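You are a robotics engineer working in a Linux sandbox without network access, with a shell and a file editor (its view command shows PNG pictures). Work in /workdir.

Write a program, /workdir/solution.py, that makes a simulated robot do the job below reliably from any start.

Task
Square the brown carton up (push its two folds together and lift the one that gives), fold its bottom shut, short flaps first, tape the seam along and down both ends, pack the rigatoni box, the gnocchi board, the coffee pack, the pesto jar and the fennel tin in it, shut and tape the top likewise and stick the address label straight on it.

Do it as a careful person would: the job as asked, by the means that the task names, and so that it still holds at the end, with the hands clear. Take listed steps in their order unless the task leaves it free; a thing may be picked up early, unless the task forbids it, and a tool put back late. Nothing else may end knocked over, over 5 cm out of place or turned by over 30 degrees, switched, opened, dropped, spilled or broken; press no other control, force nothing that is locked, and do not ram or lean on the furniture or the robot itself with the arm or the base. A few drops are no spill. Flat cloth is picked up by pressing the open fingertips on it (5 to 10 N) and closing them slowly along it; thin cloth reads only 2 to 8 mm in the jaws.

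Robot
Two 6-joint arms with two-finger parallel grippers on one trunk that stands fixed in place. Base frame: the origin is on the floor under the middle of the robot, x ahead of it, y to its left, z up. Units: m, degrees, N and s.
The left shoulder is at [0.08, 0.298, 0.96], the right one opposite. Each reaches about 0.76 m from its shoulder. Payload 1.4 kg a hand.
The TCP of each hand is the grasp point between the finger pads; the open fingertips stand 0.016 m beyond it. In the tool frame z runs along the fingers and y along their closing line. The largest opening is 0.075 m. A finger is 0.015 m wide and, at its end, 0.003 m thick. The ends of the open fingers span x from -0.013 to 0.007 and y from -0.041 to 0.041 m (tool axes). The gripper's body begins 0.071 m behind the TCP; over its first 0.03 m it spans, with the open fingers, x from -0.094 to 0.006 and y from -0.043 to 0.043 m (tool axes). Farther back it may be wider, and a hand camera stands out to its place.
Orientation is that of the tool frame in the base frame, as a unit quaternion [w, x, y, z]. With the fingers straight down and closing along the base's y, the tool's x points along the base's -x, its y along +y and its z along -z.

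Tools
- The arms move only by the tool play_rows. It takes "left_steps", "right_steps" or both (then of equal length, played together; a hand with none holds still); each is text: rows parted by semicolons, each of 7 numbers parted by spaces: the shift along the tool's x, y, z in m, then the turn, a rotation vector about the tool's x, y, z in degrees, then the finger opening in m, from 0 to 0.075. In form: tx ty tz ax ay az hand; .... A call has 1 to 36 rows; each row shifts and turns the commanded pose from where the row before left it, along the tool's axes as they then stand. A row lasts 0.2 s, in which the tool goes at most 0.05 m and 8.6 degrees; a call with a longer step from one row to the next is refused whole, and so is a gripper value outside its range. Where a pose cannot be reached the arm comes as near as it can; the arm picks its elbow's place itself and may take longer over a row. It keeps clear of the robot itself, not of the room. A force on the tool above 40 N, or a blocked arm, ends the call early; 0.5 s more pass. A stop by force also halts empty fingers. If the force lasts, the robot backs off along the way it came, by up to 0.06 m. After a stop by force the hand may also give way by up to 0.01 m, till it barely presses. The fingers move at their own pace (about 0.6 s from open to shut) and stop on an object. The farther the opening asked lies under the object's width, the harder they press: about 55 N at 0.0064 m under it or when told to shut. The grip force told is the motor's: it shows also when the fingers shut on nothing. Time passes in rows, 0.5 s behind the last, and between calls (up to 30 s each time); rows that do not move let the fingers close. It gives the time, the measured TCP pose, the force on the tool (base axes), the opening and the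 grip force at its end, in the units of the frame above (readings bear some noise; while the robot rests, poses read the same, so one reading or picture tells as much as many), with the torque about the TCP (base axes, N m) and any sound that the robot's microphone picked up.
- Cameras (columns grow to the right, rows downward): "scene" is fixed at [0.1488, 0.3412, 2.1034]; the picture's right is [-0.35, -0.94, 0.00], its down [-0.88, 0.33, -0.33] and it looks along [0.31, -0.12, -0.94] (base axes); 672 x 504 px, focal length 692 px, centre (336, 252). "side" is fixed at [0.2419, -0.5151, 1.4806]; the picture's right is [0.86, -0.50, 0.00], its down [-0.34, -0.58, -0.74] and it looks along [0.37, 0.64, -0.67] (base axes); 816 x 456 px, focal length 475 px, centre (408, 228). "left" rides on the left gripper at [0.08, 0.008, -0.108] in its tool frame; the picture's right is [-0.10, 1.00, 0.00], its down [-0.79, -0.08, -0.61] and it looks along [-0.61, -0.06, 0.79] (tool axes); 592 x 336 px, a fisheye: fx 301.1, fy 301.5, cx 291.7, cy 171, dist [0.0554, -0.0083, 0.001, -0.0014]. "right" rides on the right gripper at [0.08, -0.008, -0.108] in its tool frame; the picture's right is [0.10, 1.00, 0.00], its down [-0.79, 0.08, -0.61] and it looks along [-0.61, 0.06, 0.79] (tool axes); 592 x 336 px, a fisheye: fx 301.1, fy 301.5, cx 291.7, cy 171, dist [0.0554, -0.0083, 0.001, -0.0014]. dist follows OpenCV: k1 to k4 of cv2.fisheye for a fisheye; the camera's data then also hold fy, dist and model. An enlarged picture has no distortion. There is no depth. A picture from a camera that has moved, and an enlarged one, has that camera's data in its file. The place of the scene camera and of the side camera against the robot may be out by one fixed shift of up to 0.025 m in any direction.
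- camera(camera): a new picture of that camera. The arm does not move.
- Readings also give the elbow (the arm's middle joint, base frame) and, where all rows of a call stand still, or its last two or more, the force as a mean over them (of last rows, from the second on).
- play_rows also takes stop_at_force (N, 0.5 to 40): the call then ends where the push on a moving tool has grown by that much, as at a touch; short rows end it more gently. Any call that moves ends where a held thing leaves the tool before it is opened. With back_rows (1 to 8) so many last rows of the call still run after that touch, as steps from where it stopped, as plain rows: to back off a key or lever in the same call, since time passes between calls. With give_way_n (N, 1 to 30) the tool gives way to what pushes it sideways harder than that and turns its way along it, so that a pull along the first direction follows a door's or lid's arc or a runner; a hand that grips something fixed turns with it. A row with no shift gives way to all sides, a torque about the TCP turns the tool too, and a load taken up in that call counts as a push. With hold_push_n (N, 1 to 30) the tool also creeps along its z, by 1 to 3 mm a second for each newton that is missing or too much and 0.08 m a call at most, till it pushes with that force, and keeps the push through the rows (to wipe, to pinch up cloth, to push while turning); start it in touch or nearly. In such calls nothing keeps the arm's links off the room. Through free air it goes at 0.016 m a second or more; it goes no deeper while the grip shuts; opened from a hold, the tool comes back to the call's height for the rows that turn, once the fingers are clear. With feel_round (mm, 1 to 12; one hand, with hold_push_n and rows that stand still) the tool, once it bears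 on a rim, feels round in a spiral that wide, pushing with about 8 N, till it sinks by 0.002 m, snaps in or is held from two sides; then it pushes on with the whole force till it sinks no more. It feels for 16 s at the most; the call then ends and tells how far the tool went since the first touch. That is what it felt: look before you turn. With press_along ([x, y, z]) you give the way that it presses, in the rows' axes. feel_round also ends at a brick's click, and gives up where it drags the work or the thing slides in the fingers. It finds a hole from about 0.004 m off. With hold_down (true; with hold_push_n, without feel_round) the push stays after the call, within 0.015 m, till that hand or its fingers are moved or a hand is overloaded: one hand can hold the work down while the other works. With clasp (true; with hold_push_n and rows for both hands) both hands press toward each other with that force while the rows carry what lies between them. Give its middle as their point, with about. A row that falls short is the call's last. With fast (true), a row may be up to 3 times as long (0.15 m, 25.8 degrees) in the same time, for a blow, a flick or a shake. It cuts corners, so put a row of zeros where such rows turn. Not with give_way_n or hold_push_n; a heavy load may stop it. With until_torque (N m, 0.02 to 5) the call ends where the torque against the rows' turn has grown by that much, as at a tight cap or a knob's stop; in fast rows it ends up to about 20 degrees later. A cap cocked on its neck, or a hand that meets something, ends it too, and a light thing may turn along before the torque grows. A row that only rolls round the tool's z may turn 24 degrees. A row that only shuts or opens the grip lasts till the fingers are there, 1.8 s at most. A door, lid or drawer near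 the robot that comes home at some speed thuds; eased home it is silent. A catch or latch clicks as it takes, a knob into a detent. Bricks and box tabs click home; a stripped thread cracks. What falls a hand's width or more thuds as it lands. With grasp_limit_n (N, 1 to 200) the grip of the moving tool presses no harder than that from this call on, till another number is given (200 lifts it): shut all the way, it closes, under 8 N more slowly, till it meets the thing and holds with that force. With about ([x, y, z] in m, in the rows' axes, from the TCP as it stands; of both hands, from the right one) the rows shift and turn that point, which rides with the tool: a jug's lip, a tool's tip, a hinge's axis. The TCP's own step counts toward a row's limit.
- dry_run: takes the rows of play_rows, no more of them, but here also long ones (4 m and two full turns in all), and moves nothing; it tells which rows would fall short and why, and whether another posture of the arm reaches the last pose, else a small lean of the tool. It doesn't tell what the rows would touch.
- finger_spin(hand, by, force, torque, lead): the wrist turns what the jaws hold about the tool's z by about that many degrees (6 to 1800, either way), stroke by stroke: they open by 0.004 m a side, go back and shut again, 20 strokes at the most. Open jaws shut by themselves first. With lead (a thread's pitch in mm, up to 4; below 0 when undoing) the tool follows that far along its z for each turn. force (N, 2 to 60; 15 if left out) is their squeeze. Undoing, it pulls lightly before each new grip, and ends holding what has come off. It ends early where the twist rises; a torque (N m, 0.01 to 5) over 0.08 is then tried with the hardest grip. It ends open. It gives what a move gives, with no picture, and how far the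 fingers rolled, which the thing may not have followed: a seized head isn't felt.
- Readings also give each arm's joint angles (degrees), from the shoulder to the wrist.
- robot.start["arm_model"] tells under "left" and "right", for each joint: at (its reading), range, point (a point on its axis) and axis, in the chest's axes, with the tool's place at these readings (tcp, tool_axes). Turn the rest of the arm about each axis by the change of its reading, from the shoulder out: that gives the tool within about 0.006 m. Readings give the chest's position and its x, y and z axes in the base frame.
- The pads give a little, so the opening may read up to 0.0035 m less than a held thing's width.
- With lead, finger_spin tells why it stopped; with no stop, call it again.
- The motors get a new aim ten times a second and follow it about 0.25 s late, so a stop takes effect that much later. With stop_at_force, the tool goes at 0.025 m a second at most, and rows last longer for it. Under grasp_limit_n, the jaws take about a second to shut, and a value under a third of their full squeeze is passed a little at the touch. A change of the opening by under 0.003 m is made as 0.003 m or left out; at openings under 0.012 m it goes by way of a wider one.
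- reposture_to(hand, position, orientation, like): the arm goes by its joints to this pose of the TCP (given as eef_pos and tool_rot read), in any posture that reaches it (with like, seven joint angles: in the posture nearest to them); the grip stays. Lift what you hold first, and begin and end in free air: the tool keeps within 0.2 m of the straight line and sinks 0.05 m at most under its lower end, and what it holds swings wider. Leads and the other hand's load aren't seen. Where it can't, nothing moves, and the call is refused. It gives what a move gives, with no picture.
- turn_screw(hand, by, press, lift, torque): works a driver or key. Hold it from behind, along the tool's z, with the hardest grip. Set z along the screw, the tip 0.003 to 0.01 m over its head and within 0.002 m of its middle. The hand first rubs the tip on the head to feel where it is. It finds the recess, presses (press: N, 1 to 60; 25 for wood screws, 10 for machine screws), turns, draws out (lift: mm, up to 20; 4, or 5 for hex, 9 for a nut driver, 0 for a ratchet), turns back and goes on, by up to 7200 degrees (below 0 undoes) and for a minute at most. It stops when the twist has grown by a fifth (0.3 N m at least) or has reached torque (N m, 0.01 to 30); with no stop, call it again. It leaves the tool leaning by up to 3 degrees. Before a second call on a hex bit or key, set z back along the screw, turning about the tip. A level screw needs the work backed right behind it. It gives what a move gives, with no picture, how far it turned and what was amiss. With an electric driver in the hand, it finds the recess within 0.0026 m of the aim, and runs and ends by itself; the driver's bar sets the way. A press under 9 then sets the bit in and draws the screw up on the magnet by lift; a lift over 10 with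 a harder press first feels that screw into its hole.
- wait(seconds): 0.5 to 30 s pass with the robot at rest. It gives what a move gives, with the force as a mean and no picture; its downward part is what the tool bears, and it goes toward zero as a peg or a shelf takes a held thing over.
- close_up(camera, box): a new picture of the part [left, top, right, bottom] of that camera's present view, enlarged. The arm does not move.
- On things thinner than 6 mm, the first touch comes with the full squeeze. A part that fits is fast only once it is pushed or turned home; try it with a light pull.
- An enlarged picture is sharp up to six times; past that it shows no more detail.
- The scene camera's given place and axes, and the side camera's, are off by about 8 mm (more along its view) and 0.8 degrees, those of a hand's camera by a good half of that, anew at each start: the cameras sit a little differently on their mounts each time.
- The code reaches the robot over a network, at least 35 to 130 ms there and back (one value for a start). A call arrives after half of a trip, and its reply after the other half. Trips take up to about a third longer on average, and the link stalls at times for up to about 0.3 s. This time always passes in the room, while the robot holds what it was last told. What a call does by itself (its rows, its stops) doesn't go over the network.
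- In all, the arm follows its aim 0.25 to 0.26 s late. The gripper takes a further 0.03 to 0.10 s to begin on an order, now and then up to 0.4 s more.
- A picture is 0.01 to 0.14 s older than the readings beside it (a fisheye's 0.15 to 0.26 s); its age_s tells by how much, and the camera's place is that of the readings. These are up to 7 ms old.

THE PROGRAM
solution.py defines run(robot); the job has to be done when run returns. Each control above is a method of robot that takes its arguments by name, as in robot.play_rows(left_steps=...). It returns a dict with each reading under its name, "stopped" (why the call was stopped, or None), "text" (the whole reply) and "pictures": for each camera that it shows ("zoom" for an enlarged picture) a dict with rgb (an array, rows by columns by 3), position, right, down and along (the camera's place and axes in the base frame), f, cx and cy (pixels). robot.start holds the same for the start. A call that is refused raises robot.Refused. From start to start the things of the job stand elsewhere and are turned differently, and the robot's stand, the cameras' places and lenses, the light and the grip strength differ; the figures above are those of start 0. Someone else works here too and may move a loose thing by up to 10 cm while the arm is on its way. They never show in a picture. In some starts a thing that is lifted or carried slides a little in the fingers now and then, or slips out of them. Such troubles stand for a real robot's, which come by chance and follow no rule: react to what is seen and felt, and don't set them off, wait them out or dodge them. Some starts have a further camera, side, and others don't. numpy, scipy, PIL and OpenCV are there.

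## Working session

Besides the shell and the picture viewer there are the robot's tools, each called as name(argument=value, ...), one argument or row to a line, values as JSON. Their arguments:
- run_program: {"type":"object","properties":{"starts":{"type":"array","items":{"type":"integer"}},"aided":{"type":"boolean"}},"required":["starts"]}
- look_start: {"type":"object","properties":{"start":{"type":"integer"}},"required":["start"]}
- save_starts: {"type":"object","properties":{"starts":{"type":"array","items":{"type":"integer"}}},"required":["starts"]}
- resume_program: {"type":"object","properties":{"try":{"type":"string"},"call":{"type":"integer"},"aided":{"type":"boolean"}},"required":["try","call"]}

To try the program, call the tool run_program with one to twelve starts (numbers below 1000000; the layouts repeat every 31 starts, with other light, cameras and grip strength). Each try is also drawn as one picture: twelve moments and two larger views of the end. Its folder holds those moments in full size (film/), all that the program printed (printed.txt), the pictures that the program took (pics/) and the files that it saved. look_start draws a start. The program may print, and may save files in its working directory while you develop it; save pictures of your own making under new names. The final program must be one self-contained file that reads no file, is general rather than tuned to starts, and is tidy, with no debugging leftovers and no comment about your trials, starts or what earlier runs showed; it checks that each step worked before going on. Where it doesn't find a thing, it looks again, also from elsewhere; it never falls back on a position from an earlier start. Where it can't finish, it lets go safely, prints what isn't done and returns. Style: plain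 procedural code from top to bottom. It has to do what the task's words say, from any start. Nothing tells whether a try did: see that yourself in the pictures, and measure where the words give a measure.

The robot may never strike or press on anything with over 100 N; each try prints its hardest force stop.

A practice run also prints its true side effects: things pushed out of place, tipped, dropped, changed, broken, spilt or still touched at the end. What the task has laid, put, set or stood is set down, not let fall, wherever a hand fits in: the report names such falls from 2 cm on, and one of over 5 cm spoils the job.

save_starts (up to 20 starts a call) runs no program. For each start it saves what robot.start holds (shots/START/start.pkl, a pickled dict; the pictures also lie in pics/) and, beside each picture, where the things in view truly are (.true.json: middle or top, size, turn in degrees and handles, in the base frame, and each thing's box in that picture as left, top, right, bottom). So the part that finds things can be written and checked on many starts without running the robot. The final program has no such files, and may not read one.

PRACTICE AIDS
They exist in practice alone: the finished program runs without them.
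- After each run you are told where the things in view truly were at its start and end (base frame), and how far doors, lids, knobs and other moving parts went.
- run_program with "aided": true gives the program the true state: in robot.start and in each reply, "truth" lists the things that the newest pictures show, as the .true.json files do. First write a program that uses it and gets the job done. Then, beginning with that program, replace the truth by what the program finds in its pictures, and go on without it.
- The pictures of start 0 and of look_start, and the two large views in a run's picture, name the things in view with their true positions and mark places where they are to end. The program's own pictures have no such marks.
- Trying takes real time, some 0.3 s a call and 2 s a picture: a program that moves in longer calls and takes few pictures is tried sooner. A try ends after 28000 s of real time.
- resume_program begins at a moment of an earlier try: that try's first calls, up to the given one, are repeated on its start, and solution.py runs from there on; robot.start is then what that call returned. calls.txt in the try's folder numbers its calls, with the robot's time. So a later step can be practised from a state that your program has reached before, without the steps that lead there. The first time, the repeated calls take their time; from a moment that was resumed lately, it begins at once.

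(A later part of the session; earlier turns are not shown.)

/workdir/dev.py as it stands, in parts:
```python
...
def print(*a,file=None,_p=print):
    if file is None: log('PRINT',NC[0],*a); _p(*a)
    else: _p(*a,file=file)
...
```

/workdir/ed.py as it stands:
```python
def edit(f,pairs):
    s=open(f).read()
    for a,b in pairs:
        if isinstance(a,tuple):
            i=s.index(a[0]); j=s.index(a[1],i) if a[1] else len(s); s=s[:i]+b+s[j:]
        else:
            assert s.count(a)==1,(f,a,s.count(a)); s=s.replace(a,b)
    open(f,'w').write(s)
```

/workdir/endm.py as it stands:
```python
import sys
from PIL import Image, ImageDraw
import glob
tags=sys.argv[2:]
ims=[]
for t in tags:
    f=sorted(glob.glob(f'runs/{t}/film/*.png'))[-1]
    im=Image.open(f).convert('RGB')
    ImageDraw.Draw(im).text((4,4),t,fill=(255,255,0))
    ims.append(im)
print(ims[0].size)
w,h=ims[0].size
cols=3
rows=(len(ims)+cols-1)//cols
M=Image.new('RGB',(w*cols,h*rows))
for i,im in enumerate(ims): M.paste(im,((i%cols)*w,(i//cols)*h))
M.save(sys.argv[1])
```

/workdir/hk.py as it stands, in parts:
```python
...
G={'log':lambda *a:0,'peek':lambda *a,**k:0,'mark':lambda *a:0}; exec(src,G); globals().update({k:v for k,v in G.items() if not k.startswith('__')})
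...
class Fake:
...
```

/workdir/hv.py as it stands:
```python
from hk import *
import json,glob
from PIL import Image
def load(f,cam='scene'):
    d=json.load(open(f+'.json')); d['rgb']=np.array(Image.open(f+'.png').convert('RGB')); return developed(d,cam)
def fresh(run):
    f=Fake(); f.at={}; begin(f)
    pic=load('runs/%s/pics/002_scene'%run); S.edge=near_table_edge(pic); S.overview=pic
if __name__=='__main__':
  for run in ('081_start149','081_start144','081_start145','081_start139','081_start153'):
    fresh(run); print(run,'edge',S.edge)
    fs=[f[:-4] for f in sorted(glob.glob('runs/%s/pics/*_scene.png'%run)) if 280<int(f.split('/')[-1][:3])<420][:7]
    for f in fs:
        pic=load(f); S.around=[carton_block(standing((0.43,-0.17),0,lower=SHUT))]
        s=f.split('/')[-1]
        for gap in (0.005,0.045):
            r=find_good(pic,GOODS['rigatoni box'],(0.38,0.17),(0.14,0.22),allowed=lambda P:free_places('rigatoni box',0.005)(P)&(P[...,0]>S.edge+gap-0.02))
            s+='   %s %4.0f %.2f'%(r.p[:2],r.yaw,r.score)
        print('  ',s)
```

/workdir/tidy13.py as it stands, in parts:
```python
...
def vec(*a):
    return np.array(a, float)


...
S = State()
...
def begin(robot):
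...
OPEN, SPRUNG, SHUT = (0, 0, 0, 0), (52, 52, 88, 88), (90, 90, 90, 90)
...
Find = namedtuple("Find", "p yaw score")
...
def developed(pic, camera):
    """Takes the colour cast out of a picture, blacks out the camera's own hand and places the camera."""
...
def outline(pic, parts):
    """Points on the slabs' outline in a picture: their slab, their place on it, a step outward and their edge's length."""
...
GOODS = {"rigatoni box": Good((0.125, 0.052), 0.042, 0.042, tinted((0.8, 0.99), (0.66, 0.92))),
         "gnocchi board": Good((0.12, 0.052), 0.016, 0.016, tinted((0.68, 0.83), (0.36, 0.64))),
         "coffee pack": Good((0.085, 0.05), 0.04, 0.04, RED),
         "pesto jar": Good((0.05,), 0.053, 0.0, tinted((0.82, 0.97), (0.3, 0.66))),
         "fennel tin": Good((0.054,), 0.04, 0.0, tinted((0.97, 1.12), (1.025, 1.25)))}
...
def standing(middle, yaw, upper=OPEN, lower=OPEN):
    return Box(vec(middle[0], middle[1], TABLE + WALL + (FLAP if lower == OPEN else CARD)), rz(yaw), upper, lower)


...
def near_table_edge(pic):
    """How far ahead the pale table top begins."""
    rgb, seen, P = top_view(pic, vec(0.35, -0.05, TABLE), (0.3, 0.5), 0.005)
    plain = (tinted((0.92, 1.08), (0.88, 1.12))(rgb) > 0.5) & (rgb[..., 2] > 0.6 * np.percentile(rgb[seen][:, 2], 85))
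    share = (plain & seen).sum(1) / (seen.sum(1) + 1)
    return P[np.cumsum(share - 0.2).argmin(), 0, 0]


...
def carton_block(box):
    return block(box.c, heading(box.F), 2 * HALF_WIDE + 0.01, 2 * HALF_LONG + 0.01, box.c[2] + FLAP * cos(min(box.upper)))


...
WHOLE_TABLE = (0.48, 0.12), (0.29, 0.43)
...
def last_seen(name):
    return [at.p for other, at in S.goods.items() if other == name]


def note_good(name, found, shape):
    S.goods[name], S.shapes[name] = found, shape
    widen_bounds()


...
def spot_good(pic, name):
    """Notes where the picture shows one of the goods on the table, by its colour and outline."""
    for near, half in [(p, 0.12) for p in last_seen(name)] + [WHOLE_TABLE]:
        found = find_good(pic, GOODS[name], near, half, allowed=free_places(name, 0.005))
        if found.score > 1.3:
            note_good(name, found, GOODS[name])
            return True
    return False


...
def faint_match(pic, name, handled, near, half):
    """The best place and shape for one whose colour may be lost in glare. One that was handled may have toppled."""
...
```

```bash
cd /workdir; export OMP_NUM_THREADS=1 OPENBLAS_NUM_THREADS=1; python3 - <<'E'
from ed import edit
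edit('job.py',[('''    """Notes where the picture shows one of the goods on the table, by its colour and outline."""
''','''    """Notes where the picture shows one of the goods on the table. While it shows faintly at its last place, it isn't sought elsewhere."""
'''),('''        if found.score > 1.3:
            note_good(name, found, GOODS[name])
            return True
    return False
''','''        if found.score > 1.3 and found.p[0] > S.edge:
            note_good(name, found, GOODS[name])
            return True
        if found.score > 0.9 and any(np.linalg.norm(found.p - p) < 0.02 for p in last_seen(name)):
            break
    return False
''')])
E
cat > hv3.py <<'E'
from hv import *
G['versus']=lambda *a:''
n='rigatoni box'
for edge in (0.32,0.30):
  for last in (True,False):
    fresh('081_start149'); S.edge=edge; S.around=[carton_block(standing((0.43,-0.17),0,lower=SHUT))]
    if last: S.goods[n]=Find(vec(0.445,0.05,0.782),160,0)
    pic=load('runs/081_start149/pics/325_scene'); print('edge',edge,'last known',last,'->',spot_good(pic,n),S.goods.get(n))
print('hint',faint_match(pic,n,1,*WHOLE_TABLE)[0])
# room between the true goods and the estimated edge on all layouts
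m=[]
for k in range(31):
    T={}
    for x in glob.glob('shots/%d/pics/*.true.json'%k): T.update({t['name']:t for t in json.load(open(x))['things']})
    f=Fake(); f.at={}; begin(f); st=pickle.load(open('shots/%d/start.pkl'%k,'rb'))
    e=min(near_table_edge(developed(st['pictures']['scene'],'scene')),T['brown carton']['centre'][0]-0.09) if 'brown carton' in T else 0
    m.append(round(1000*(min(T[g]['centre'][0] for g in GOODS if g in T)-e)))
print(m)
E
python3 hv3.py; python3 tidy.py; cp solution.py tidy14.py; diff tidy13.py tidy14.py
```

```text
edge 0.32 last known True -> False Find(p=array([0.445, 0.05 , 0.782]), yaw=160, score=0)
edge 0.32 last known False -> False None
edge 0.3 last known True -> False Find(p=array([0.445, 0.05 , 0.782]), yaw=160, score=0)
edge 0.3 last known False -> True Find(p=array([0.313, 0.175, 0.782]), yaw=90.0, score=1.4362202882766724)
hint Find(p=array([0.313, 0.175, 0.782]), yaw=90.0, score=1.4362202882766724)
[102, 428, 114, 389, 100, 156, 301, 367, 137, 171, 70, 83, 143, 192, 107, 112, 283, 256, 149, 87, 43, 122, 81, 91, 77, 91, 123, 71, 143, 119, 328]
S unread set()
undefined set() lines 2319 longest 159
1151c1151
<     """Notes where the picture shows one of the goods on the table, by its colour and outline."""
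---
>     """Notes where the picture shows one of the goods on the table. While it shows faintly at its last place, it isn't sought elsewhere."""
1154c1154
<         if found.score > 1.3:
---
>         if found.score > 1.3 and found.p[0] > S.edge:
1156a1157,1158
>         if found.score > 0.9 and any(np.linalg.norm(found.p - p) < 0.02 for p in last_seen(name)):
>             break
```

run_program(
  starts=[149,154,155,156,157,158,159,160,161,162],
)

```text
start 149: the program ran to its end; ended at 1182 s after 628 calls; force stops 0; side effects: none; picture: runs/082_start149/film.png
truly, at the start (base frame, m): brown carton middle [0.469, -0.008, 0.742], turned -76.0 degrees; rigatoni box middle [0.406, 0.342, 0.761], turned 80.0 degrees; brown carton inside top [0.421, -0.02, 0.828], turned -76.0 degrees; gnocchi board middle [0.588, 0.366, 0.748], turned -26.0 degrees; coffee pack middle [0.719, -0.004, 0.76], turned -43.0 degrees; pesto jar middle [0.738, 0.326, 0.766], turned -153.0 degrees; fennel tin middle [0.692, 0.145, 0.76], turned 159.0 degrees; address label middle [0.793, -0.253, 0.815], turned -65.0 degrees; brown carton front bottom flap middle [0.373, -0.031, 0.742], turned to 0.0 degrees (shut 90.0, open 0.0); brown carton left bottom flap middle [0.369, 0.004, 0.749], turned to 0.0 degrees (shut 90.0, open 0.0); brown carton back bottom flap middle [0.413, -0.196, 0.752], turned to 0.0 degrees (shut 90.0, open 0.0); brown carton right bottom flap middle [0.425, -0.23, 0.745], turned to -0.0 degrees (shut 90.0, open 0.0); brown carton left wall middle [0.461, 0.026, 0.749], turned to 2.0 degrees (shut 90.0, open 0.0); brown carton back wall middle [0.509, -0.173, 0.752], turned to 178.0 degrees (shut 90.0, open 0.0); brown carton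 right wall middle [0.518, -0.207, 0.745], turned to 2.0 degrees (shut 90.0, open 0.0); brown carton front top flap middle [0.565, 0.015, 0.742], turned to 0.0 degrees (shut 90.0, open 0.0)
truly, at the end (base frame, m): brown carton middle [0.542, -0.053, 0.797], turned -102.0 degrees; rigatoni box middle [0.501, -0.073, 0.768], turned -105.0 degrees; brown carton inside top [0.457, -0.036, 0.748], turned -102.0 degrees; gnocchi board middle [0.431, -0.056, 0.755], turned -102.0 degrees; coffee pack middle [0.43, -0.06, 0.784], turned -103.0 degrees; pesto jar middle [0.449, 0.033, 0.774], turned -121.0 degrees; fennel tin middle [0.516, 0.019, 0.767], turned -154.0 degrees; address label middle [0.497, -0.044, 0.855], turned -11.0 degrees; brown carton right top flap middle [0.44, -0.114, 0.849], turned to 89.9 degrees (shut 90.0, open 0.0); brown carton right wall middle [0.432, -0.156, 0.797], turned to 88.9 degrees (shut 90.0, open 0.0); brown carton back top flap middle [0.414, -0.03, 0.853], turned to 90.2 degrees (shut 90.0, open 0.0); brown carton back wall middle [0.372, -0.021, 0.797], turned to 91.1 degrees (shut 90.0, open 0.0); brown carton right bottom flap middle [0.44, -0.114, 0.745], turned to 89.7 degrees (shut 90.0, open 0.0); brown carton left top flap middle [0.474, 0.04, 0.849], turned to 89.9 degrees (shut 90.0, open 0.0); brown carton left wall middle [0.482, 0.082, 0.797], turned to 88.9 degrees (shut 90.0, open 0.0); brown carton front top flap middle [0.5, -0.045, 0.853], turned to 90.2 degrees (shut 90.0, open 0.0)
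truly, parts that move: brown carton front bottom flap turns from 90 (shut) to 0 (open) degrees: 0 at the start, 0 to 90.3 on the way, 90 at the end; brown carton left bottom flap turns from 90 (shut) to 0 (open) degrees: 0 at the start, 0 to 115.7 on the way, 89.7 at the end; brown carton back bottom flap turns from 90 (shut) to 0 (open) degrees: 0 at the start, 0 to 90.3 on the way, 90 at the end; brown carton right bottom flap turns from 90 (shut) to 0 (open) degrees: -0 at the start, -0 to 119.1 on the way, 89.7 at the end; brown carton left wall turns from 90 (shut) to 0 (open) degrees: 2 at the start, 2 to 135 on the way, 88.9 at the end; brown carton back wall turns from 90 (shut) to 0 (open) degrees: 178 at the start, 45 to 178 on the way, 91.1 at the end; brown carton right wall turns from 90 (shut) to 0 (open) degrees: 2 at the start, 2 to 135 on the way, 88.9 at the end; brown carton front top flap turns from 90 (shut) to 0 (open) degrees: 0 at the start, -9.5 to 90.3 on the way, 90.2 at the end
Stopped: the fennel tin is not where it was seen
Stopped: the pesto jar is not where it was seen

start 154: the program ran to its end; ended at 1175 s after 620 calls; force stops 0; side effects: none; picture: runs/082_start154/film.png
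truly, at the start (base frame, m): rigatoni box middle [0.328, 0.179, 0.761], turned -66.0 degrees; brown carton inside top [0.47, 0.046, 0.828], turned -126.0 degrees; gnocchi board middle [0.453, 0.261, 0.748], turned -84.0 degrees; coffee pack middle [0.513, 0.44, 0.76], turned -73.0 degrees; pesto jar middle [0.626, 0.262, 0.766], turned 22.0 degrees; fennel tin middle [0.542, 0.287, 0.76], turned 83.0 degrees; address label middle [0.599, -0.219, 0.815], turned -90.0 degrees; brown carton back bottom flap middle [0.33, -0.061, 0.752], turned to 0.0 degrees (shut 90.0, open 0.0); brown carton back wall middle [0.41, -0.12, 0.752], turned to 178.0 degrees (shut 90.0, open 0.0); brown carton left bottom flap middle [0.455, 0.102, 0.749], turned to 0.0 degrees (shut 90.0, open 0.0); brown carton front bottom flap middle [0.431, 0.076, 0.742], turned to 0.0 degrees (shut 90.0, open 0.0); brown carton left wall middle [0.531, 0.045, 0.749], turned to 2.0 degrees (shut 90.0, open 0.0); brown carton back top flap middle [0.489, -0.178, 0.752], turned to 0.0 degrees (shut 90.0, open 0.0); brown carton front top flap middle [0.59, -0.042, 0.742], turned to 0.0 degrees (shut 90.0, open 0.0); brown carton left top flap middle [0.608, -0.011, 0.749], turned to 0.0 degrees (shut 90.0, open 0.0); label feeder middle [0.625, -0.219, 0.777], turned -90.0 degrees
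truly, at the end (base frame, m): brown carton middle [0.556, 0.019, 0.797], turned -105.0 degrees; rigatoni box middle [0.513, 0.0, 0.768], turned -105.0 degrees; brown carton inside top [0.472, 0.041, 0.748], turned -105.0 degrees; gnocchi board middle [0.442, 0.016, 0.755], turned -104.0 degrees; coffee pack middle [0.445, 0.022, 0.783], turned 76.0 degrees; pesto jar middle [0.466, 0.105, 0.774], turned 52.0 degrees; fennel tin middle [0.531, 0.089, 0.767], turned 131.0 degrees; address label middle [0.509, 0.03, 0.855], turned -15.0 degrees; brown carton back wall middle [0.388, 0.062, 0.797], turned to 90.2 degrees (shut 90.0, open 0.0); brown carton back top flap middle [0.43, 0.051, 0.853], turned to 90.2 degrees (shut 90.0, open 0.0); brown carton left top flap middle [0.492, 0.117, 0.849], turned to 89.9 degrees (shut 90.0, open 0.0); brown carton right wall middle [0.441, -0.077, 0.797], turned to 89.8 degrees (shut 90.0, open 0.0); red tape gun middle [0.448, -0.418, 0.769], turned 12.0 degrees; brown carton right top flap middle [0.452, -0.036, 0.849], turned to 89.9 degrees (shut 90.0, open 0.0); brown carton left wall middle [0.503, 0.158, 0.797], turned to 89.8 degrees (shut 90.0, open 0.0); brown carton back bottom flap middle [0.43, 0.051, 0.742], turned to 90.0 degrees (shut 90.0, open 0.0)
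truly, parts that move: brown carton back bottom flap turns from 90 (shut) to 0 (open) degrees: 0 at the start, 0 to 90.3 on the way, 90 at the end; brown carton back wall turns from 90 (shut) to 0 (open) degrees: 178 at the start, 45 to 178 on the way, 90.2 at the end; brown carton left bottom flap turns from 90 (shut) to 0 (open) degrees: 0 at the start, 0 to 117.7 on the way, 89.7 at the end; brown carton front bottom flap turns from 90 (shut) to 0 (open) degrees: 0 at the start, 0 to 90.3 on the way, 90 at the end; brown carton left wall turns from 90 (shut) to 0 (open) degrees: 2 at the start, 2 to 135 on the way, 89.8 at the end; brown carton back top flap turns from 90 (shut) to 0 (open) degrees: 0 at the start, -12 to 90.3 on the way, 90.2 at the end; brown carton front top flap turns from 90 (shut) to 0 (open) degrees: 0 at the start, -9.8 to 90.3 on the way, 90.2 at the end; brown carton left top flap turns from 90 (shut) to 0 (open) degrees: 0 at the start, 0 to 111.6 on the way, 89.9 at the end

start 155: the program ran to its end; ended at 1290 s after 654 calls; force stops 0; side effects: none; picture: runs/082_start155/film.png
truly, at the start (base frame, m): brown carton middle [0.51, 0.055, 0.742], turned -90.0 degrees; rigatoni box middle [0.392, 0.335, 0.761], turned -127.0 degrees; brown carton inside top [0.46, 0.055, 0.828], turned -90.0 degrees; gnocchi board middle [0.677, 0.38, 0.748], turned -179.0 degrees; coffee pack middle [0.508, 0.471, 0.76], turned 57.0 degrees; pesto jar middle [0.547, 0.235, 0.766], turned -143.0 degrees; fennel tin middle [0.698, 0.462, 0.76], turned 166.0 degrees; address label middle [0.735, -0.2, 0.815], turned -90.0 degrees; brown carton back bottom flap middle [0.411, -0.115, 0.752], turned to 0.0 degrees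 (shut 90.0, open 0.0); brown carton front bottom flap middle [0.411, 0.055, 0.742], turned to 0.0 degrees (shut 90.0, open 0.0); brown carton right bottom flap middle [0.415, -0.15, 0.745], turned to -0.0 degrees (shut 90.0, open 0.0); brown carton left bottom flap middle [0.415, 0.09, 0.749], turned to 0.0 degrees (shut 90.0, open 0.0); brown carton back wall middle [0.51, -0.115, 0.752], turned to 178.0 degrees (shut 90.0, open 0.0); brown carton right wall middle [0.51, -0.15, 0.745], turned to 2.0 degrees (shut 90.0, open 0.0); brown carton left wall middle [0.51, 0.09, 0.749], turned to 2.0 degrees (shut 90.0, open 0.0); brown carton back top flap middle [0.609, -0.115, 0.752], turned to 0.0 degrees (shut 90.0, open 0.0)
truly, at the end (base frame, m): brown carton middle [0.51, -0.026, 0.797], turned -113.0 degrees; rigatoni box middle [0.464, -0.036, 0.768], turned 64.0 degrees; brown carton inside top [0.429, 0.007, 0.748], turned -113.0 degrees; gnocchi board middle [0.403, -0.004, 0.794], turned 66.0 degrees; coffee pack middle [0.403, -0.006, 0.766], turned -116.0 degrees; pesto jar middle [0.506, 0.044, 0.774], turned -90.0 degrees; fennel tin middle [0.44, 0.075, 0.767], turned -167.0 degrees; address label middle [0.471, -0.013, 0.855], turned -22.0 degrees; brown carton right wall middle [0.381, -0.108, 0.797], turned to 87.8 degrees (shut 90.0, open 0.0); brown carton right top flap middle [0.396, -0.068, 0.849], turned to 89.9 degrees (shut 90.0, open 0.0); brown carton back wall middle [0.347, 0.035, 0.797], turned to 92.2 degrees (shut 90.0, open 0.0); brown carton back top flap middle [0.387, 0.018, 0.853], turned to 90.2 degrees (shut 90.0, open 0.0); brown carton left top flap middle [0.46, 0.076, 0.849], turned to 89.9 degrees (shut 90.0, open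 0.0); brown carton right bottom flap middle [0.396, -0.068, 0.745], turned to 89.7 degrees (shut 90.0, open 0.0); brown carton left wall middle [0.475, 0.117, 0.797], turned to 87.8 degrees (shut 90.0, open 0.0); brown carton front top flap middle [0.47, -0.009, 0.853], turned to 90.2 degrees (shut 90.0, open 0.0)
truly, parts that move: brown carton back bottom flap turns from 90 (shut) to 0 (open) degrees: 0 at the start, -0.1 to 90.3 on the way, 90 at the end; brown carton front bottom flap turns from 90 (shut) to 0 (open) degrees: 0 at the start, -0.2 to 90.3 on the way, 90 at the end; brown carton right bottom flap turns from 90 (shut) to 0 (open) degrees: -0 at the start, -0 to 117.4 on the way, 89.7 at the end; brown carton left bottom flap turns from 90 (shut) to 0 (open) degrees: 0 at the start, 0 to 118.2 on the way, 89.7 at the end; brown carton back wall turns from 90 (shut) to 0 (open) degrees: 178 at the start, 45 to 178 on the way, 92.2 at the end; brown carton right wall turns from 90 (shut) to 0 (open) degrees: 2 at the start, 2 to 135 on the way, 87.8 at the end; brown carton left wall turns from 90 (shut) to 0 (open) degrees: 2 at the start, 2 to 135 on the way, 87.8 at the end; brown carton back top flap turns from 90 (shut) to 0 (open) degrees: 0 at the start, -13.4 to 90.3 on the way, 90.2 at the end

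start 156: the program ran to its end; ended at 1180 s after 621 calls; force stops 0; side effects: none; picture: runs/082_start156/film.png
truly, at the start (base frame, m): rigatoni box middle [0.505, 0.079, 0.761], turned 39.0 degrees; brown carton inside top [0.46, -0.125, 0.828], turned -88.0 degrees; gnocchi board middle [0.48, 0.347, 0.748], turned -112.0 degrees; coffee pack middle [0.428, 0.199, 0.76], turned -94.0 degrees; pesto jar middle [0.628, 0.146, 0.766], turned -86.0 degrees; fennel tin middle [0.58, 0.322, 0.76], turned -40.0 degrees; address label middle [0.716, -0.317, 0.815], turned -107.0 degrees; brown carton left bottom flap middle [0.413, -0.092, 0.749], turned to 0.0 degrees (shut 90.0, open 0.0); brown carton front bottom flap middle [0.411, -0.127, 0.742], turned to 0.0 degrees (shut 90.0, open 0.0); brown carton left wall middle [0.508, -0.088, 0.749], turned to 2.0 degrees (shut 90.0, open 0.0); brown carton back bottom flap middle [0.417, -0.297, 0.752], turned to 0.0 degrees (shut 90.0, open 0.0); brown carton back wall middle [0.516, -0.293, 0.752], turned to 178.0 degrees (shut 90.0, open 0.0); brown carton left top flap middle [0.603, -0.085, 0.749], turned to 0.0 degrees (shut 90.0, open 0.0); brown carton front top flap middle [0.608, -0.119, 0.742], turned to 0.0 degrees (shut 90.0, open 0.0); brown carton back top flap middle [0.615, -0.289, 0.752], turned to 0.0 degrees (shut 90.0, open 0.0)
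truly, at the end (base frame, m): brown carton middle [0.515, -0.044, 0.797], turned -104.0 degrees; rigatoni box middle [0.399, -0.042, 0.784], turned -102.0 degrees; brown carton inside top [0.431, -0.022, 0.748], turned -104.0 degrees; coffee pack middle [0.469, -0.058, 0.766], turned -107.0 degrees; pesto jar middle [0.424, 0.048, 0.774], turned -40.0 degrees; fennel tin middle [0.496, 0.043, 0.767], turned -6.0 degrees; address label middle [0.471, -0.034, 0.855], turned -14.0 degrees; brown carton right wall middle [0.401, -0.14, 0.797], turned to 89.8 degrees (shut 90.0, open 0.0); brown carton right top flap middle [0.412, -0.099, 0.849], turned to 89.9 degrees (shut 90.0, open 0.0); brown carton back top flap middle [0.389, -0.012, 0.853], turned to 90.2 degrees (shut 90.0, open 0.0); brown carton back wall middle [0.347, -0.001, 0.797], turned to 90.2 degrees (shut 90.0, open 0.0); brown carton left top flap middle [0.451, 0.054, 0.849], turned to 89.9 degrees (shut 90.0, open 0.0); brown carton left wall middle [0.461, 0.096, 0.797], turned to 89.8 degrees (shut 90.0, open 0.0); brown carton front top flap middle [0.473, -0.033, 0.853], turned to 90.2 degrees (shut 90.0, open 0.0); brown carton back bottom flap middle [0.389, -0.012, 0.742], turned to 90.0 degrees (shut 90.0, open 0.0)
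truly, parts that move: brown carton left bottom flap turns from 90 (shut) to 0 (open) degrees: 0 at the start, 0 to 117.2 on the way, 89.7 at the end; brown carton front bottom flap turns from 90 (shut) to 0 (open) degrees: 0 at the start, -1.9 to 90.3 on the way, 90 at the end; brown carton left wall turns from 90 (shut) to 0 (open) degrees: 2 at the start, 2 to 135 on the way, 89.8 at the end; brown carton back bottom flap turns from 90 (shut) to 0 (open) degrees: 0 at the start, -2.4 to 90.3 on the way, 90 at the end; brown carton back wall turns from 90 (shut) to 0 (open) degrees: 178 at the start, 45 to 178 on the way, 90.2 at the end; brown carton left top flap turns from 90 (shut) to 0 (open) degrees: 0 at the start, 0 to 108.1 on the way, 89.9 at the end; brown carton front top flap turns from 90 (shut) to 0 (open) degrees: 0 at the start, -9.9 to 90.3 on the way, 90.2 at the end; brown carton back top flap turns from 90 (shut) to 0 (open) degrees: 0 at the start, -11.3 to 90.3 on the way, 90.2 at the end

start 157: the program ran to its end; ended at 1115 s after 589 calls; force stops 0; side effects: none; picture: runs/082_start157/film.png
truly, at the start (base frame, m): brown carton middle [0.456, -0.049, 0.742], turned -76.0 degrees; rigatoni box middle [0.374, 0.235, 0.761], turned 13.0 degrees; brown carton inside top [0.408, -0.06, 0.828], turned -76.0 degrees; gnocchi board middle [0.398, 0.373, 0.748], turned -45.0 degrees; coffee pack middle [0.521, 0.235, 0.76], turned -77.0 degrees; pesto jar middle [0.655, 0.243, 0.766], turned 39.0 degrees; fennel tin middle [0.527, 0.429, 0.76], turned 86.0 degrees; address label middle [0.735, -0.213, 0.815], turned -58.0 degrees; brown carton left bottom flap middle [0.355, -0.037, 0.749], turned to 0.0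 degrees (shut 90.0, open 0.0); brown carton front bottom flap middle [0.36, -0.072, 0.742], turned to 0.0 degrees (shut 90.0, open 0.0); brown carton left wall middle [0.448, -0.015, 0.749], turned to 2.0 degrees (shut 90.0, open 0.0); brown carton back bottom flap middle [0.4, -0.237, 0.752], turned to 0.0 degrees (shut 90.0, open 0.0); brown carton back wall middle [0.496, -0.214, 0.752], turned to 178.0 degrees (shut 90.0, open 0.0); brown carton left top flap middle [0.54, 0.007, 0.749], turned to 0.0 degrees (shut 90.0, open 0.0); brown carton front top flap middle [0.552, -0.026, 0.742], turned to 0.0 degrees (shut 90.0, open 0.0); brown carton back top flap middle [0.592, -0.191, 0.752], turned to 0.0 degrees (shut 90.0, open 0.0)
truly, at the end (base frame, m): brown carton middle [0.547, -0.053, 0.797], turned -104.0 degrees; rigatoni box middle [0.507, -0.068, 0.768], turned -106.0 degrees; brown carton inside top [0.463, -0.032, 0.748], turned -104.0 degrees; gnocchi board middle [0.437, -0.049, 0.755], turned -105.0 degrees; coffee pack middle [0.437, -0.049, 0.784], turned -104.0 degrees; pesto jar middle [0.459, 0.034, 0.774], turned 73.0 degrees; fennel tin middle [0.525, 0.021, 0.767], turned 20.0 degrees; address label middle [0.504, -0.042, 0.855], turned -14.0 degrees; brown carton right top flap middle [0.444, -0.108, 0.849], turned to 89.9 degrees (shut 90.0, open 0.0); brown carton right wall middle [0.433, -0.15, 0.797], turned to 89.7 degrees (shut 90.0, open 0.0); brown carton back top flap middle [0.421, -0.022, 0.853], turned to 90.2 degrees (shut 90.0, open 0.0); brown carton back wall middle [0.379, -0.011, 0.797], turned to 90.3 degrees (shut 90.0, open 0.0); brown carton left top flap middle [0.482, 0.044, 0.849], turned to 89.9 degrees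 (shut 90.0, open 0.0); red tape gun middle [0.493, -0.399, 0.769], turned 17.0 degrees; brown carton left wall middle [0.492, 0.086, 0.797], turned to 89.7 degrees (shut 90.0, open 0.0); brown carton front top flap middle [0.505, -0.042, 0.853], turned to 90.2 degrees (shut 90.0, open 0.0)
truly, parts that move: brown carton left bottom flap turns from 90 (shut) to 0 (open) degrees: 0 at the start, 0 to 117.3 on the way, 89.7 at the end; brown carton front bottom flap turns from 90 (shut) to 0 (open) degrees: 0 at the start, 0 to 90.3 on the way, 90 at the end; brown carton left wall turns from 90 (shut) to 0 (open) degrees: 2 at the start, 2 to 135 on the way, 89.7 at the end; brown carton back bottom flap turns from 90 (shut) to 0 (open) degrees: 0 at the start, 0 to 90.3 on the way, 90 at the end; brown carton back wall turns from 90 (shut) to 0 (open) degrees: 178 at the start, 45 to 178 on the way, 90.3 at the end; brown carton left top flap turns from 90 (shut) to 0 (open) degrees: 0 at the start, 0 to 118 on the way, 89.9 at the end; brown carton front top flap turns from 90 (shut) to 0 (open) degrees: 0 at the start, -0.1 to 90.3 on the way, 90.2 at the end; brown carton back top flap turns from 90 (shut) to 0 (open) degrees: 0 at the start, -2.2 to 90.3 on the way, 90.2 at the end

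start 158: the program ran to its end; ended at 1428 s after 746 calls; force stops 2, the hardest at 46 N; side effects: none; picture: runs/082_start158/film.png
truly, at the start (base frame, m): brown carton middle [0.495, -0.015, 0.742], turned -100.0 degrees; rigatoni box middle [0.389, 0.36, 0.761], turned 102.0 degrees; brown carton inside top [0.446, -0.006, 0.828], turned -100.0 degrees; gnocchi board middle [0.657, 0.364, 0.748], turned 31.0 degrees; coffee pack middle [0.524, 0.454, 0.76], turned -57.0 degrees; pesto jar middle [0.6, 0.185, 0.766], turned -52.0 degrees; fennel tin middle [0.737, 0.151, 0.76], turned 175.0 degrees; address label middle [0.764, -0.175, 0.815], turned -126.0 degrees; brown carton front bottom flap middle [0.398, 0.002, 0.742], turned to 0.0 degrees (shut 90.0, open 0.0); brown carton left bottom flap middle [0.408, 0.036, 0.749], turned to 0.0 degrees (shut 90.0, open 0.0); brown carton back bottom flap middle [0.369, -0.165, 0.752], turned to 0.0 degrees (shut 90.0, open 0.0); brown carton right bottom flap middle [0.367, -0.201, 0.745], turned to -0.0 degrees (shut 90.0, open 0.0); brown carton left wall middle [0.501, 0.02, 0.749], turned to 2.0 degrees (shut 90.0, open 0.0); brown carton back wall middle [0.467, -0.182, 0.752], turned to 178.0 degrees (shut 90.0, open 0.0); brown carton right wall middle [0.461, -0.217, 0.745], turned to 2.0 degrees (shut 90.0, open 0.0); brown carton front top flap middle [0.593, -0.031, 0.742], turned to 0.0 degrees (shut 90.0, open 0.0)
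truly, at the end (base frame, m): brown carton middle [0.506, 0.115, 0.797], turned -106.0 degrees; rigatoni box middle [0.464, 0.104, 0.768], turned -108.0 degrees; brown carton inside top [0.423, 0.139, 0.748], turned -106.0 degrees; gnocchi board middle [0.408, 0.148, 0.798], turned -106.0 degrees; coffee pack middle [0.394, 0.106, 0.767], turned 74.0 degrees; pesto jar middle [0.491, 0.19, 0.774], turned -5.0 degrees; fennel tin middle [0.422, 0.212, 0.767], turned -140.0 degrees; address label middle [0.466, 0.134, 0.858], turned -16.0 degrees; brown carton back top flap middle [0.38, 0.15, 0.856], turned to 86.6 degrees (shut 90.0, open 0.0); brown carton back wall middle [0.339, 0.162, 0.797], turned to 90.4 degrees (shut 90.0, open 0.0); brown carton left top flap middle [0.444, 0.214, 0.849], turned to 89.6 degrees (shut 90.0, open 0.0); brown carton left wall middle [0.456, 0.256, 0.797], turned to 89.6 degrees (shut 90.0, open 0.0); brown carton right top flap middle [0.4, 0.063, 0.849], turned to 89.6 degrees (shut 90.0, open 0.0); brown carton back bottom flap middle [0.38, 0.15, 0.742], turned to 90.0 degrees (shut 90.0, open 0.0); brown carton front top flap middle [0.465, 0.127, 0.855], turned to 86.7 degrees (shut 90.0, open 0.0); brown carton left bottom flap middle [0.444, 0.214, 0.745], turned to 89.7 degrees (shut 90.0, open 0.0)
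truly, parts that move: brown carton front bottom flap turns from 90 (shut) to 0 (open) degrees: 0 at the start, 0 to 90.3 on the way, 90 at the end; brown carton left bottom flap turns from 90 (shut) to 0 (open) degrees: 0 at the start, 0 to 116.6 on the way, 89.7 at the end; brown carton back bottom flap turns from 90 (shut) to 0 (open) degrees: 0 at the start, 0 to 90.3 on the way, 90 at the end; brown carton right bottom flap turns from 90 (shut) to 0 (open) degrees: -0 at the start, -0 to 118.9 on the way, 89.7 at the end; brown carton left wall turns from 90 (shut) to 0 (open) degrees: 2 at the start, 2 to 135 on the way, 89.6 at the end; brown carton back wall turns from 90 (shut) to 0 (open) degrees: 178 at the start, 45 to 178 on the way, 90.4 at the end; brown carton right wall turns from 90 (shut) to 0 (open) degrees: 2 at the start, 2 to 135 on the way, 89.6 at the end; brown carton front top flap turns from 90 (shut) to 0 (open) degrees: 0 at the start, -9.6 to 86.7 on the way, 86.7 at the end
Stopped: stopped in row 6 (right hand): the held thing left the tool; the commanded pose is now the measured one
Stopped: the tape gun is not where it was seen
Stopped: the coffee pack is not where it was seen
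Stopped: the fennel tin is not where it was seen
Stopped: stopped in row 13 (left hand): the force on the tool passed its limit at 46 N (the readings are from after the stop); the commanded pose is now the measured one
Stopped: stopped in row 13 (left hand): the force on the tool passed its limit at 41 N (the readings are from after the stop); the commanded pose is now the measured one

start 159: the program ran to its end; ended at 1104 s after 582 calls; force stops 0; side effects: none; picture: runs/082_start159/film.png
truly, at the start (base frame, m): brown carton middle [0.384, 0.064, 0.742], turned -94.0 degrees; rigatoni box middle [0.603, 0.278, 0.761], turned 72.0 degrees; brown carton inside top [0.334, 0.067, 0.828], turned -94.0 degrees; gnocchi board middle [0.373, 0.404, 0.748], turned 76.0 degrees; coffee pack middle [0.591, -0.049, 0.76], turned 176.0 degrees; pesto jar middle [0.583, 0.465, 0.766], turned 62.0 degrees; fennel tin middle [0.32, 0.289, 0.76], turned -2.0 degrees; address label middle [0.738, -0.242, 0.815], turned -79.0 degrees; brown carton back bottom flap middle [0.273, -0.099, 0.752], turned to 0.0 degrees (shut 90.0, open 0.0); brown carton back wall middle [0.372, -0.106, 0.752], turned to 178.0 degrees (shut 90.0, open 0.0); brown carton front bottom flap middle [0.285, 0.071, 0.742], turned to 0.0 degrees (shut 90.0, open 0.0); brown carton left bottom flap middle [0.292, 0.105, 0.749], turned to 0.0 degrees (shut 90.0, open 0.0); brown carton left wall middle [0.386, 0.099, 0.749], turned to 2.0 degrees (shut 90.0, open 0.0); brown carton back top flap middle [0.47, -0.113, 0.752], turned to 0.0 degrees (shut 90.0, open 0.0); brown carton front top flap middle [0.482, 0.056, 0.742], turned to 0.0 degrees (shut 90.0, open 0.0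); brown carton left top flap middle [0.481, 0.092, 0.749], turned to 0.0 degrees (shut 90.0, open 0.0)
truly, at the end (base frame, m): brown carton middle [0.559, -0.015, 0.797], turned -101.0 degrees; rigatoni box middle [0.522, -0.032, 0.768], turned -104.0 degrees; brown carton inside top [0.474, 0.001, 0.748], turned -101.0 degrees; gnocchi board middle [0.448, -0.019, 0.755], turned -100.0 degrees; coffee pack middle [0.451, -0.015, 0.783], turned 81.0 degrees; pesto jar middle [0.466, 0.065, 0.774], turned 37.0 degrees; fennel tin middle [0.533, 0.059, 0.767], turned 73.0 degrees; address label middle [0.515, -0.006, 0.855], turned -11.0 degrees; brown carton right wall middle [0.451, -0.119, 0.797], turned to 89.8 degrees (shut 90.0, open 0.0); brown carton right top flap middle [0.459, -0.076, 0.849], turned to 90.0 degrees (shut 90.0, open 0.0); red tape gun middle [0.441, -0.409, 0.769], turned 13.0 degrees; brown carton back wall middle [0.388, 0.017, 0.797], turned to 90.2 degrees (shut 90.0, open 0.0); brown carton back top flap middle [0.431, 0.009, 0.853], turned to 90.2 degrees (shut 90.0, open 0.0); brown carton left top flap middle [0.488, 0.078, 0.849], turned to 90.0 degrees (shut 90.0, open 0.0); brown carton left wall middle [0.496, 0.121, 0.797], turned to 89.8 degrees (shut 90.0, open 0.0)
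truly, parts that move: brown carton back bottom flap turns from 90 (shut) to 0 (open) degrees: 0 at the start, 0 to 90.3 on the way, 90 at the end; brown carton back wall turns from 90 (shut) to 0 (open) degrees: 178 at the start, 45 to 178 on the way, 90.2 at the end; brown carton front bottom flap turns from 90 (shut) to 0 (open) degrees: 0 at the start, 0 to 90.3 on the way, 90 at the end; brown carton left bottom flap turns from 90 (shut) to 0 (open) degrees: 0 at the start, 0 to 119.9 on the way, 89.7 at the end; brown carton left wall turns from 90 (shut) to 0 (open) degrees: 2 at the start, 2 to 135 on the way, 89.8 at the end; brown carton back top flap turns from 90 (shut) to 0 (open) degrees: 0 at the start, -14.9 to 90.3 on the way, 90.2 at the end; brown carton front top flap turns from 90 (shut) to 0 (open) degrees: 0 at the start, -11 to 90.3 on the way, 90.2 at the end; brown carton left top flap turns from 90 (shut) to 0 (open) degrees: 0 at the start, 0 to 117.9 on the way, 90 at the end

start 160: the program ran to its end; ended at 1091 s after 572 calls; force stops 0; side effects: none; picture: runs/082_start160/film.png
truly, at the start (base frame, m): brown carton middle [0.411, -0.04, 0.742], turned -81.0 degrees; rigatoni box middle [0.316, 0.289, 0.761], turned 110.0 degrees; brown carton inside top [0.362, -0.048, 0.828], turned -81.0 degrees; gnocchi board middle [0.551, 0.234, 0.748], turned 78.0 degrees; coffee pack middle [0.479, 0.403, 0.76], turned 135.0 degrees; pesto jar middle [0.35, 0.148, 0.766], turned -111.0 degrees; fennel tin middle [0.453, 0.223, 0.76], turned -18.0 degrees; address label middle [0.717, -0.269, 0.815], turned -60.0 degrees; brown carton front bottom flap middle [0.313, -0.055, 0.742], turned to 0.0 degrees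 (shut 90.0, open 0.0); brown carton left bottom flap middle [0.312, -0.02, 0.749], turned to 0.0 degrees (shut 90.0, open 0.0); brown carton back bottom flap middle [0.339, -0.223, 0.752], turned to 0.0 degrees (shut 90.0, open 0.0); brown carton left wall middle [0.405, -0.005, 0.749], turned to 2.0 degrees (shut 90.0, open 0.0); brown carton back wall middle [0.437, -0.208, 0.752], turned to 178.0 degrees (shut 90.0, open 0.0); brown carton right bottom flap middle [0.348, -0.257, 0.745], turned to -0.0 degrees (shut 90.0, open 0.0); brown carton right wall middle [0.442, -0.243, 0.745], turned to 2.0 degrees (shut 90.0, open 0.0); brown carton front top flap middle [0.508, -0.025, 0.742], turned to 0.0 degrees (shut 90.0, open 0.0)
truly, at the end (base frame, m): brown carton middle [0.553, -0.062, 0.797], turned -104.0 degrees; rigatoni box middle [0.504, -0.073, 0.768], turned -110.0 degrees; brown carton inside top [0.469, -0.04, 0.748], turned -104.0 degrees; gnocchi board middle [0.439, -0.059, 0.795], turned 76.0 degrees; coffee pack middle [0.435, -0.061, 0.766], turned 75.0 degrees; pesto jar middle [0.53, 0.013, 0.774], turned -93.0 degrees; address label middle [0.504, -0.043, 0.855], turned -13.0 degrees; brown carton right top flap middle [0.449, -0.117, 0.849], turned to 89.9 degrees (shut 90.0, open 0.0); brown carton right wall middle [0.439, -0.159, 0.797], turned to 89.8 degrees (shut 90.0, open 0.0); red tape gun middle [0.386, -0.465, 0.769], turned 12.0 degrees; brown carton back top flap middle [0.427, -0.03, 0.853], turned to 90.2 degrees (shut 90.0, open 0.0); brown carton back wall middle [0.385, -0.019, 0.797], turned to 90.2 degrees (shut 90.0, open 0.0); brown carton right bottom flap middle [0.449, -0.117, 0.745], turned to 89.7 degrees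 (shut 90.0, open 0.0); brown carton left top flap middle [0.489, 0.035, 0.849], turned to 89.9 degrees (shut 90.0, open 0.0); brown carton left wall middle [0.5, 0.077, 0.797], turned to 89.8 degrees (shut 90.0, open 0.0); brown carton front top flap middle [0.511, -0.051, 0.853], turned to 90.2 degrees (shut 90.0, open 0.0)
truly, parts that move: brown carton front bottom flap turns from 90 (shut) to 0 (open) degrees: 0 at the start, 0 to 90.3 on the way, 90 at the end; brown carton left bottom flap turns from 90 (shut) to 0 (open) degrees: 0 at the start, 0 to 117.5 on the way, 89.7 at the end; brown carton back bottom flap turns from 90 (shut) to 0 (open) degrees: 0 at the start, 0 to 90.3 on the way, 90 at the end; brown carton left wall turns from 90 (shut) to 0 (open) degrees: 2 at the start, 2 to 135 on the way, 89.8 at the end; brown carton back wall turns from 90 (shut) to 0 (open) degrees: 178 at the start, 45 to 178 on the way, 90.2 at the end; brown carton right bottom flap turns from 90 (shut) to 0 (open) degrees: -0 at the start, -0 to 118.2 on the way, 89.7 at the end; brown carton right wall turns from 90 (shut) to 0 (open) degrees: 2 at the start, 2 to 135 on the way, 89.8 at the end; brown carton front top flap turns from 90 (shut) to 0 (open) degrees: 0 at the start, -7.7 to 90.3 on the way, 90.2 at the end
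Stopped: the fingers did not get round the rigatoni box

start 161: the program ran to its end; ended at 1052 s after 557 calls; force stops 0; side effects: none; picture: runs/082_start161/film.png
truly, at the start (base frame, m): rigatoni box middle [0.415, 0.199, 0.761], turned -72.0 degrees; brown carton inside top [0.425, -0.091, 0.828], turned -114.0 degrees; gnocchi board middle [0.556, 0.33, 0.748], turned 3.0 degrees; coffee pack middle [0.301, 0.316, 0.76], turned -29.0 degrees; pesto jar middle [0.47, 0.079, 0.766], turned 148.0 degrees; fennel tin middle [0.558, 0.22, 0.76], turned 62.0 degrees; address label middle [0.731, -0.326, 0.815], turned -105.0 degrees; brown carton front bottom flap middle [0.38, -0.072, 0.742], turned to 0.0 degrees (shut 90.0, open 0.0); brown carton back bottom flap middle [0.312, -0.227, 0.752], turned to 0.0 degrees (shut 90.0, open 0.0); brown carton left bottom flap middle [0.397, -0.041, 0.749], turned to 0.0 degrees (shut 90.0, open 0.0); brown carton right bottom flap middle [0.301, -0.261, 0.745], turned to -0.0 degrees (shut 90.0, open 0.0); brown carton back wall middle [0.402, -0.267, 0.752], turned to 178.0 degrees (shut 90.0, open 0.0); brown carton left wall middle [0.484, -0.079, 0.749], turned to 2.0 degrees (shut 90.0, open 0.0); brown carton right wall middle [0.388, -0.299, 0.745], turned to 2.0 degrees (shut 90.0, open 0.0); brown carton front top flap middle [0.561, -0.151, 0.742], turned to 0.0 degrees (shut 90.0, open 0.0); brown carton back top flap middle [0.493, -0.306, 0.752], turned to 0.0 degrees (shut 90.0, open 0.0)
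truly, at the end (base frame, m): brown carton middle [0.539, -0.076, 0.797], turned -114.0 degrees; brown carton inside top [0.46, -0.042, 0.748], turned -114.0 degrees; coffee pack middle [0.492, -0.082, 0.766], turned -118.0 degrees; pesto jar middle [0.533, 0.0, 0.774], turned 179.0 degrees; address label middle [0.502, -0.057, 0.855], turned -24.0 degrees; brown carton right wall middle [0.411, -0.154, 0.797], turned to 89.8 degrees (shut 90.0, open 0.0); brown carton right top flap middle [0.428, -0.114, 0.849], turned to 89.9 degrees (shut 90.0, open 0.0); brown carton back top flap middle [0.419, -0.025, 0.853], turned to 90.2 degrees (shut 90.0, open 0.0); brown carton right bottom flap middle [0.428, -0.114, 0.745], turned to 89.7 degrees (shut 90.0, open 0.0); brown carton back wall middle [0.38, -0.007, 0.797], turned to 90.2 degrees (shut 90.0, open 0.0); brown carton front top flap middle [0.5, -0.059, 0.853], turned to 90.2 degrees (shut 90.0, open 0.0); brown carton left top flap middle [0.491, 0.03, 0.849], turned to 89.9 degrees (shut 90.0, open 0.0); red tape gun middle [0.442, -0.514, 0.769], turned 14.0 degrees; brown carton back bottom flap middle [0.419, -0.025, 0.742], turned to 90.0 degrees (shut 90.0, open 0.0); brown carton left wall middle [0.508, 0.07, 0.797], turned to 89.8 degrees (shut 90.0, open 0.0)
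truly, parts that move: brown carton front bottom flap turns from 90 (shut) to 0 (open) degrees: 0 at the start, 0 to 90.3 on the way, 90 at the end; brown carton back bottom flap turns from 90 (shut) to 0 (open) degrees: 0 at the start, 0 to 90.3 on the way, 90 at the end; brown carton left bottom flap turns from 90 (shut) to 0 (open) degrees: 0 at the start, 0 to 118.7 on the way, 89.7 at the end; brown carton right bottom flap turns from 90 (shut) to 0 (open) degrees: -0 at the start, -0 to 117.5 on the way, 89.7 at the end; brown carton back wall turns from 90 (shut) to 0 (open) degrees: 178 at the start, 45 to 178 on the way, 90.2 at the end; brown carton left wall turns from 90 (shut) to 0 (open) degrees: 2 at the start, 2 to 135 on the way, 89.8 at the end; brown carton right wall turns from 90 (shut) to 0 (open) degrees: 2 at the start, 2 to 135 on the way, 89.8 at the end; brown carton front top flap turns from 90 (shut) to 0 (open) degrees: 0 at the start, 0 to 90.3 on the way, 90.2 at the end

start 162: the program ran to its end; ended at 1296 s after 668 calls; force stops 0; side effects: none; picture: runs/082_start162/film.png
truly, at the start (base frame, m): brown carton middle [0.421, -0.122, 0.742], turned -101.0 degrees; rigatoni box middle [0.367, 0.136, 0.761], turned -170.0 degrees; brown carton inside top [0.372, -0.113, 0.828], turned -101.0 degrees; gnocchi board middle [0.416, 0.263, 0.748], turned 7.0 degrees; coffee pack middle [0.626, -0.042, 0.76], turned -127.0 degrees; pesto jar middle [0.566, 0.331, 0.766], turned -179.0 degrees; fennel tin middle [0.57, 0.213, 0.76], turned 171.0 degrees; address label middle [0.676, -0.366, 0.815], turned -107.0 degrees; brown carton front bottom flap middle [0.324, -0.103, 0.742], turned to 0.0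 degrees (shut 90.0, open 0.0); brown carton left bottom flap middle [0.335, -0.069, 0.749], turned to 0.0 degrees (shut 90.0, open 0.0); brown carton left wall middle [0.428, -0.088, 0.749], turned to 2.0 degrees (shut 90.0, open 0.0); brown carton back bottom flap middle [0.291, -0.27, 0.752], turned to 0.0 degrees (shut 90.0, open 0.0); brown carton back wall middle [0.388, -0.289, 0.752], turned to 178.0 degrees (shut 90.0, open 0.0); brown carton left top flap middle [0.521, -0.106, 0.749], turned to 0.0 degrees (shut 90.0, open 0.0); brown carton front top flap middle [0.518, -0.141, 0.742], turned to 0.0 degrees (shut 90.0, open 0.0); brown carton back top flap middle [0.485, -0.308, 0.752], turned to 0.0 degrees (shut 90.0, open 0.0)
truly, at the end (base frame, m): brown carton middle [0.559, -0.052, 0.797], turned -104.0 degrees; rigatoni box middle [0.516, -0.084, 0.768], turned 76.0 degrees; gnocchi board middle [0.447, -0.048, 0.755], turned -105.0 degrees; coffee pack middle [0.446, -0.05, 0.783], turned 75.0 degrees; pesto jar middle [0.47, 0.036, 0.774], turned -137.0 degrees; fennel tin middle [0.535, 0.009, 0.779], turned -175.0 degrees; address label middle [0.508, -0.037, 0.855], turned -15.0 degrees; brown carton right wall middle [0.445, -0.148, 0.797], turned to 89.9 degrees (shut 90.0, open 0.0); brown carton right top flap middle [0.456, -0.106, 0.849], turned to 89.9 degrees (shut 90.0, open 0.0); brown carton back top flap middle [0.433, -0.019, 0.853], turned to 90.2 degrees (shut 90.0, open 0.0); brown carton back wall middle [0.391, -0.009, 0.797], turned to 90.1 degrees (shut 90.0, open 0.0); brown carton left top flap middle [0.495, 0.046, 0.849], turned to 89.9 degrees (shut 90.0, open 0.0); red tape gun middle [0.442, -0.512, 0.769], turned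 14.0 degrees; brown carton left wall middle [0.505, 0.088, 0.797], turned to 89.9 degrees (shut 90.0, open 0.0); brown carton front top flap middle [0.517, -0.041, 0.853], turned to 90.2 degrees (shut 90.0, open 0.0); brown carton back bottom flap middle [0.433, -0.019, 0.742], turned to 90.0 degrees (shut 90.0, open 0.0)
truly, parts that move: brown carton front bottom flap turns from 90 (shut) to 0 (open) degrees: 0 at the start, 0 to 90.3 on the way, 90 at the end; brown carton left bottom flap turns from 90 (shut) to 0 (open) degrees: 0 at the start, 0 to 116.3 on the way, 89.7 at the end; brown carton left wall turns from 90 (shut) to 0 (open) degrees: 2 at the start, 2 to 135 on the way, 89.9 at the end; brown carton back bottom flap turns from 90 (shut) to 0 (open) degrees: 0 at the start, 0 to 90.3 on the way, 90 at the end; brown carton back wall turns from 90 (shut) to 0 (open) degrees: 178 at the start, 45 to 178 on the way, 90.1 at the end; brown carton left top flap turns from 90 (shut) to 0 (open) degrees: 0 at the start, 0 to 114.9 on the way, 89.9 at the end; brown carton front top flap turns from 90 (shut) to 0 (open) degrees: 0 at the start, -8.2 to 90.3 on the way, 90.2 at the end; brown carton back top flap turns from 90 (shut) to 0 (open) degrees: 0 at the start, -12.4 to 90.3 on the way, 90.2 at the end
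```

```bash
cd /workdir; cmp solution.py tidy14.py && cmp solution.py runs/082_start162/solution.py && echo same; python3 endm.py v/m.png 082_start149 082_start154 082_start155 082_start156 082_start157 082_start158; python3 endm.py v/m2.png 082_start159 082_start160 082_start161 082_start162; grep -nE "open\(|import |truth|log\(|peek\(|mark\(|#" solution.py | head -20
```

```text
same
(640, 400)
(640, 400)
2:from collections import namedtuple
3:from contextlib import suppress
5:import cv2
6:import numpy as np
7:from scipy.spatial.transform import Rotation as Rot
606:    a, b, strength = edge_field(cv2.GaussianBlur(np.log(rgb + 15), (0, 0), 0.7))
639:    colours = np.log(rgb + 15)
695:    differs = (np.linalg.norm(np.log((inner + 10) / (outer + 10)), axis=1) > 0.3) | (brownness(inner) > brownness(outer) + 0.05)
729:    colours = np.log(sample(cv2.GaussianBlur(pic["rgb"], (0, 0), 1), project(pic, P)) + 10)
```

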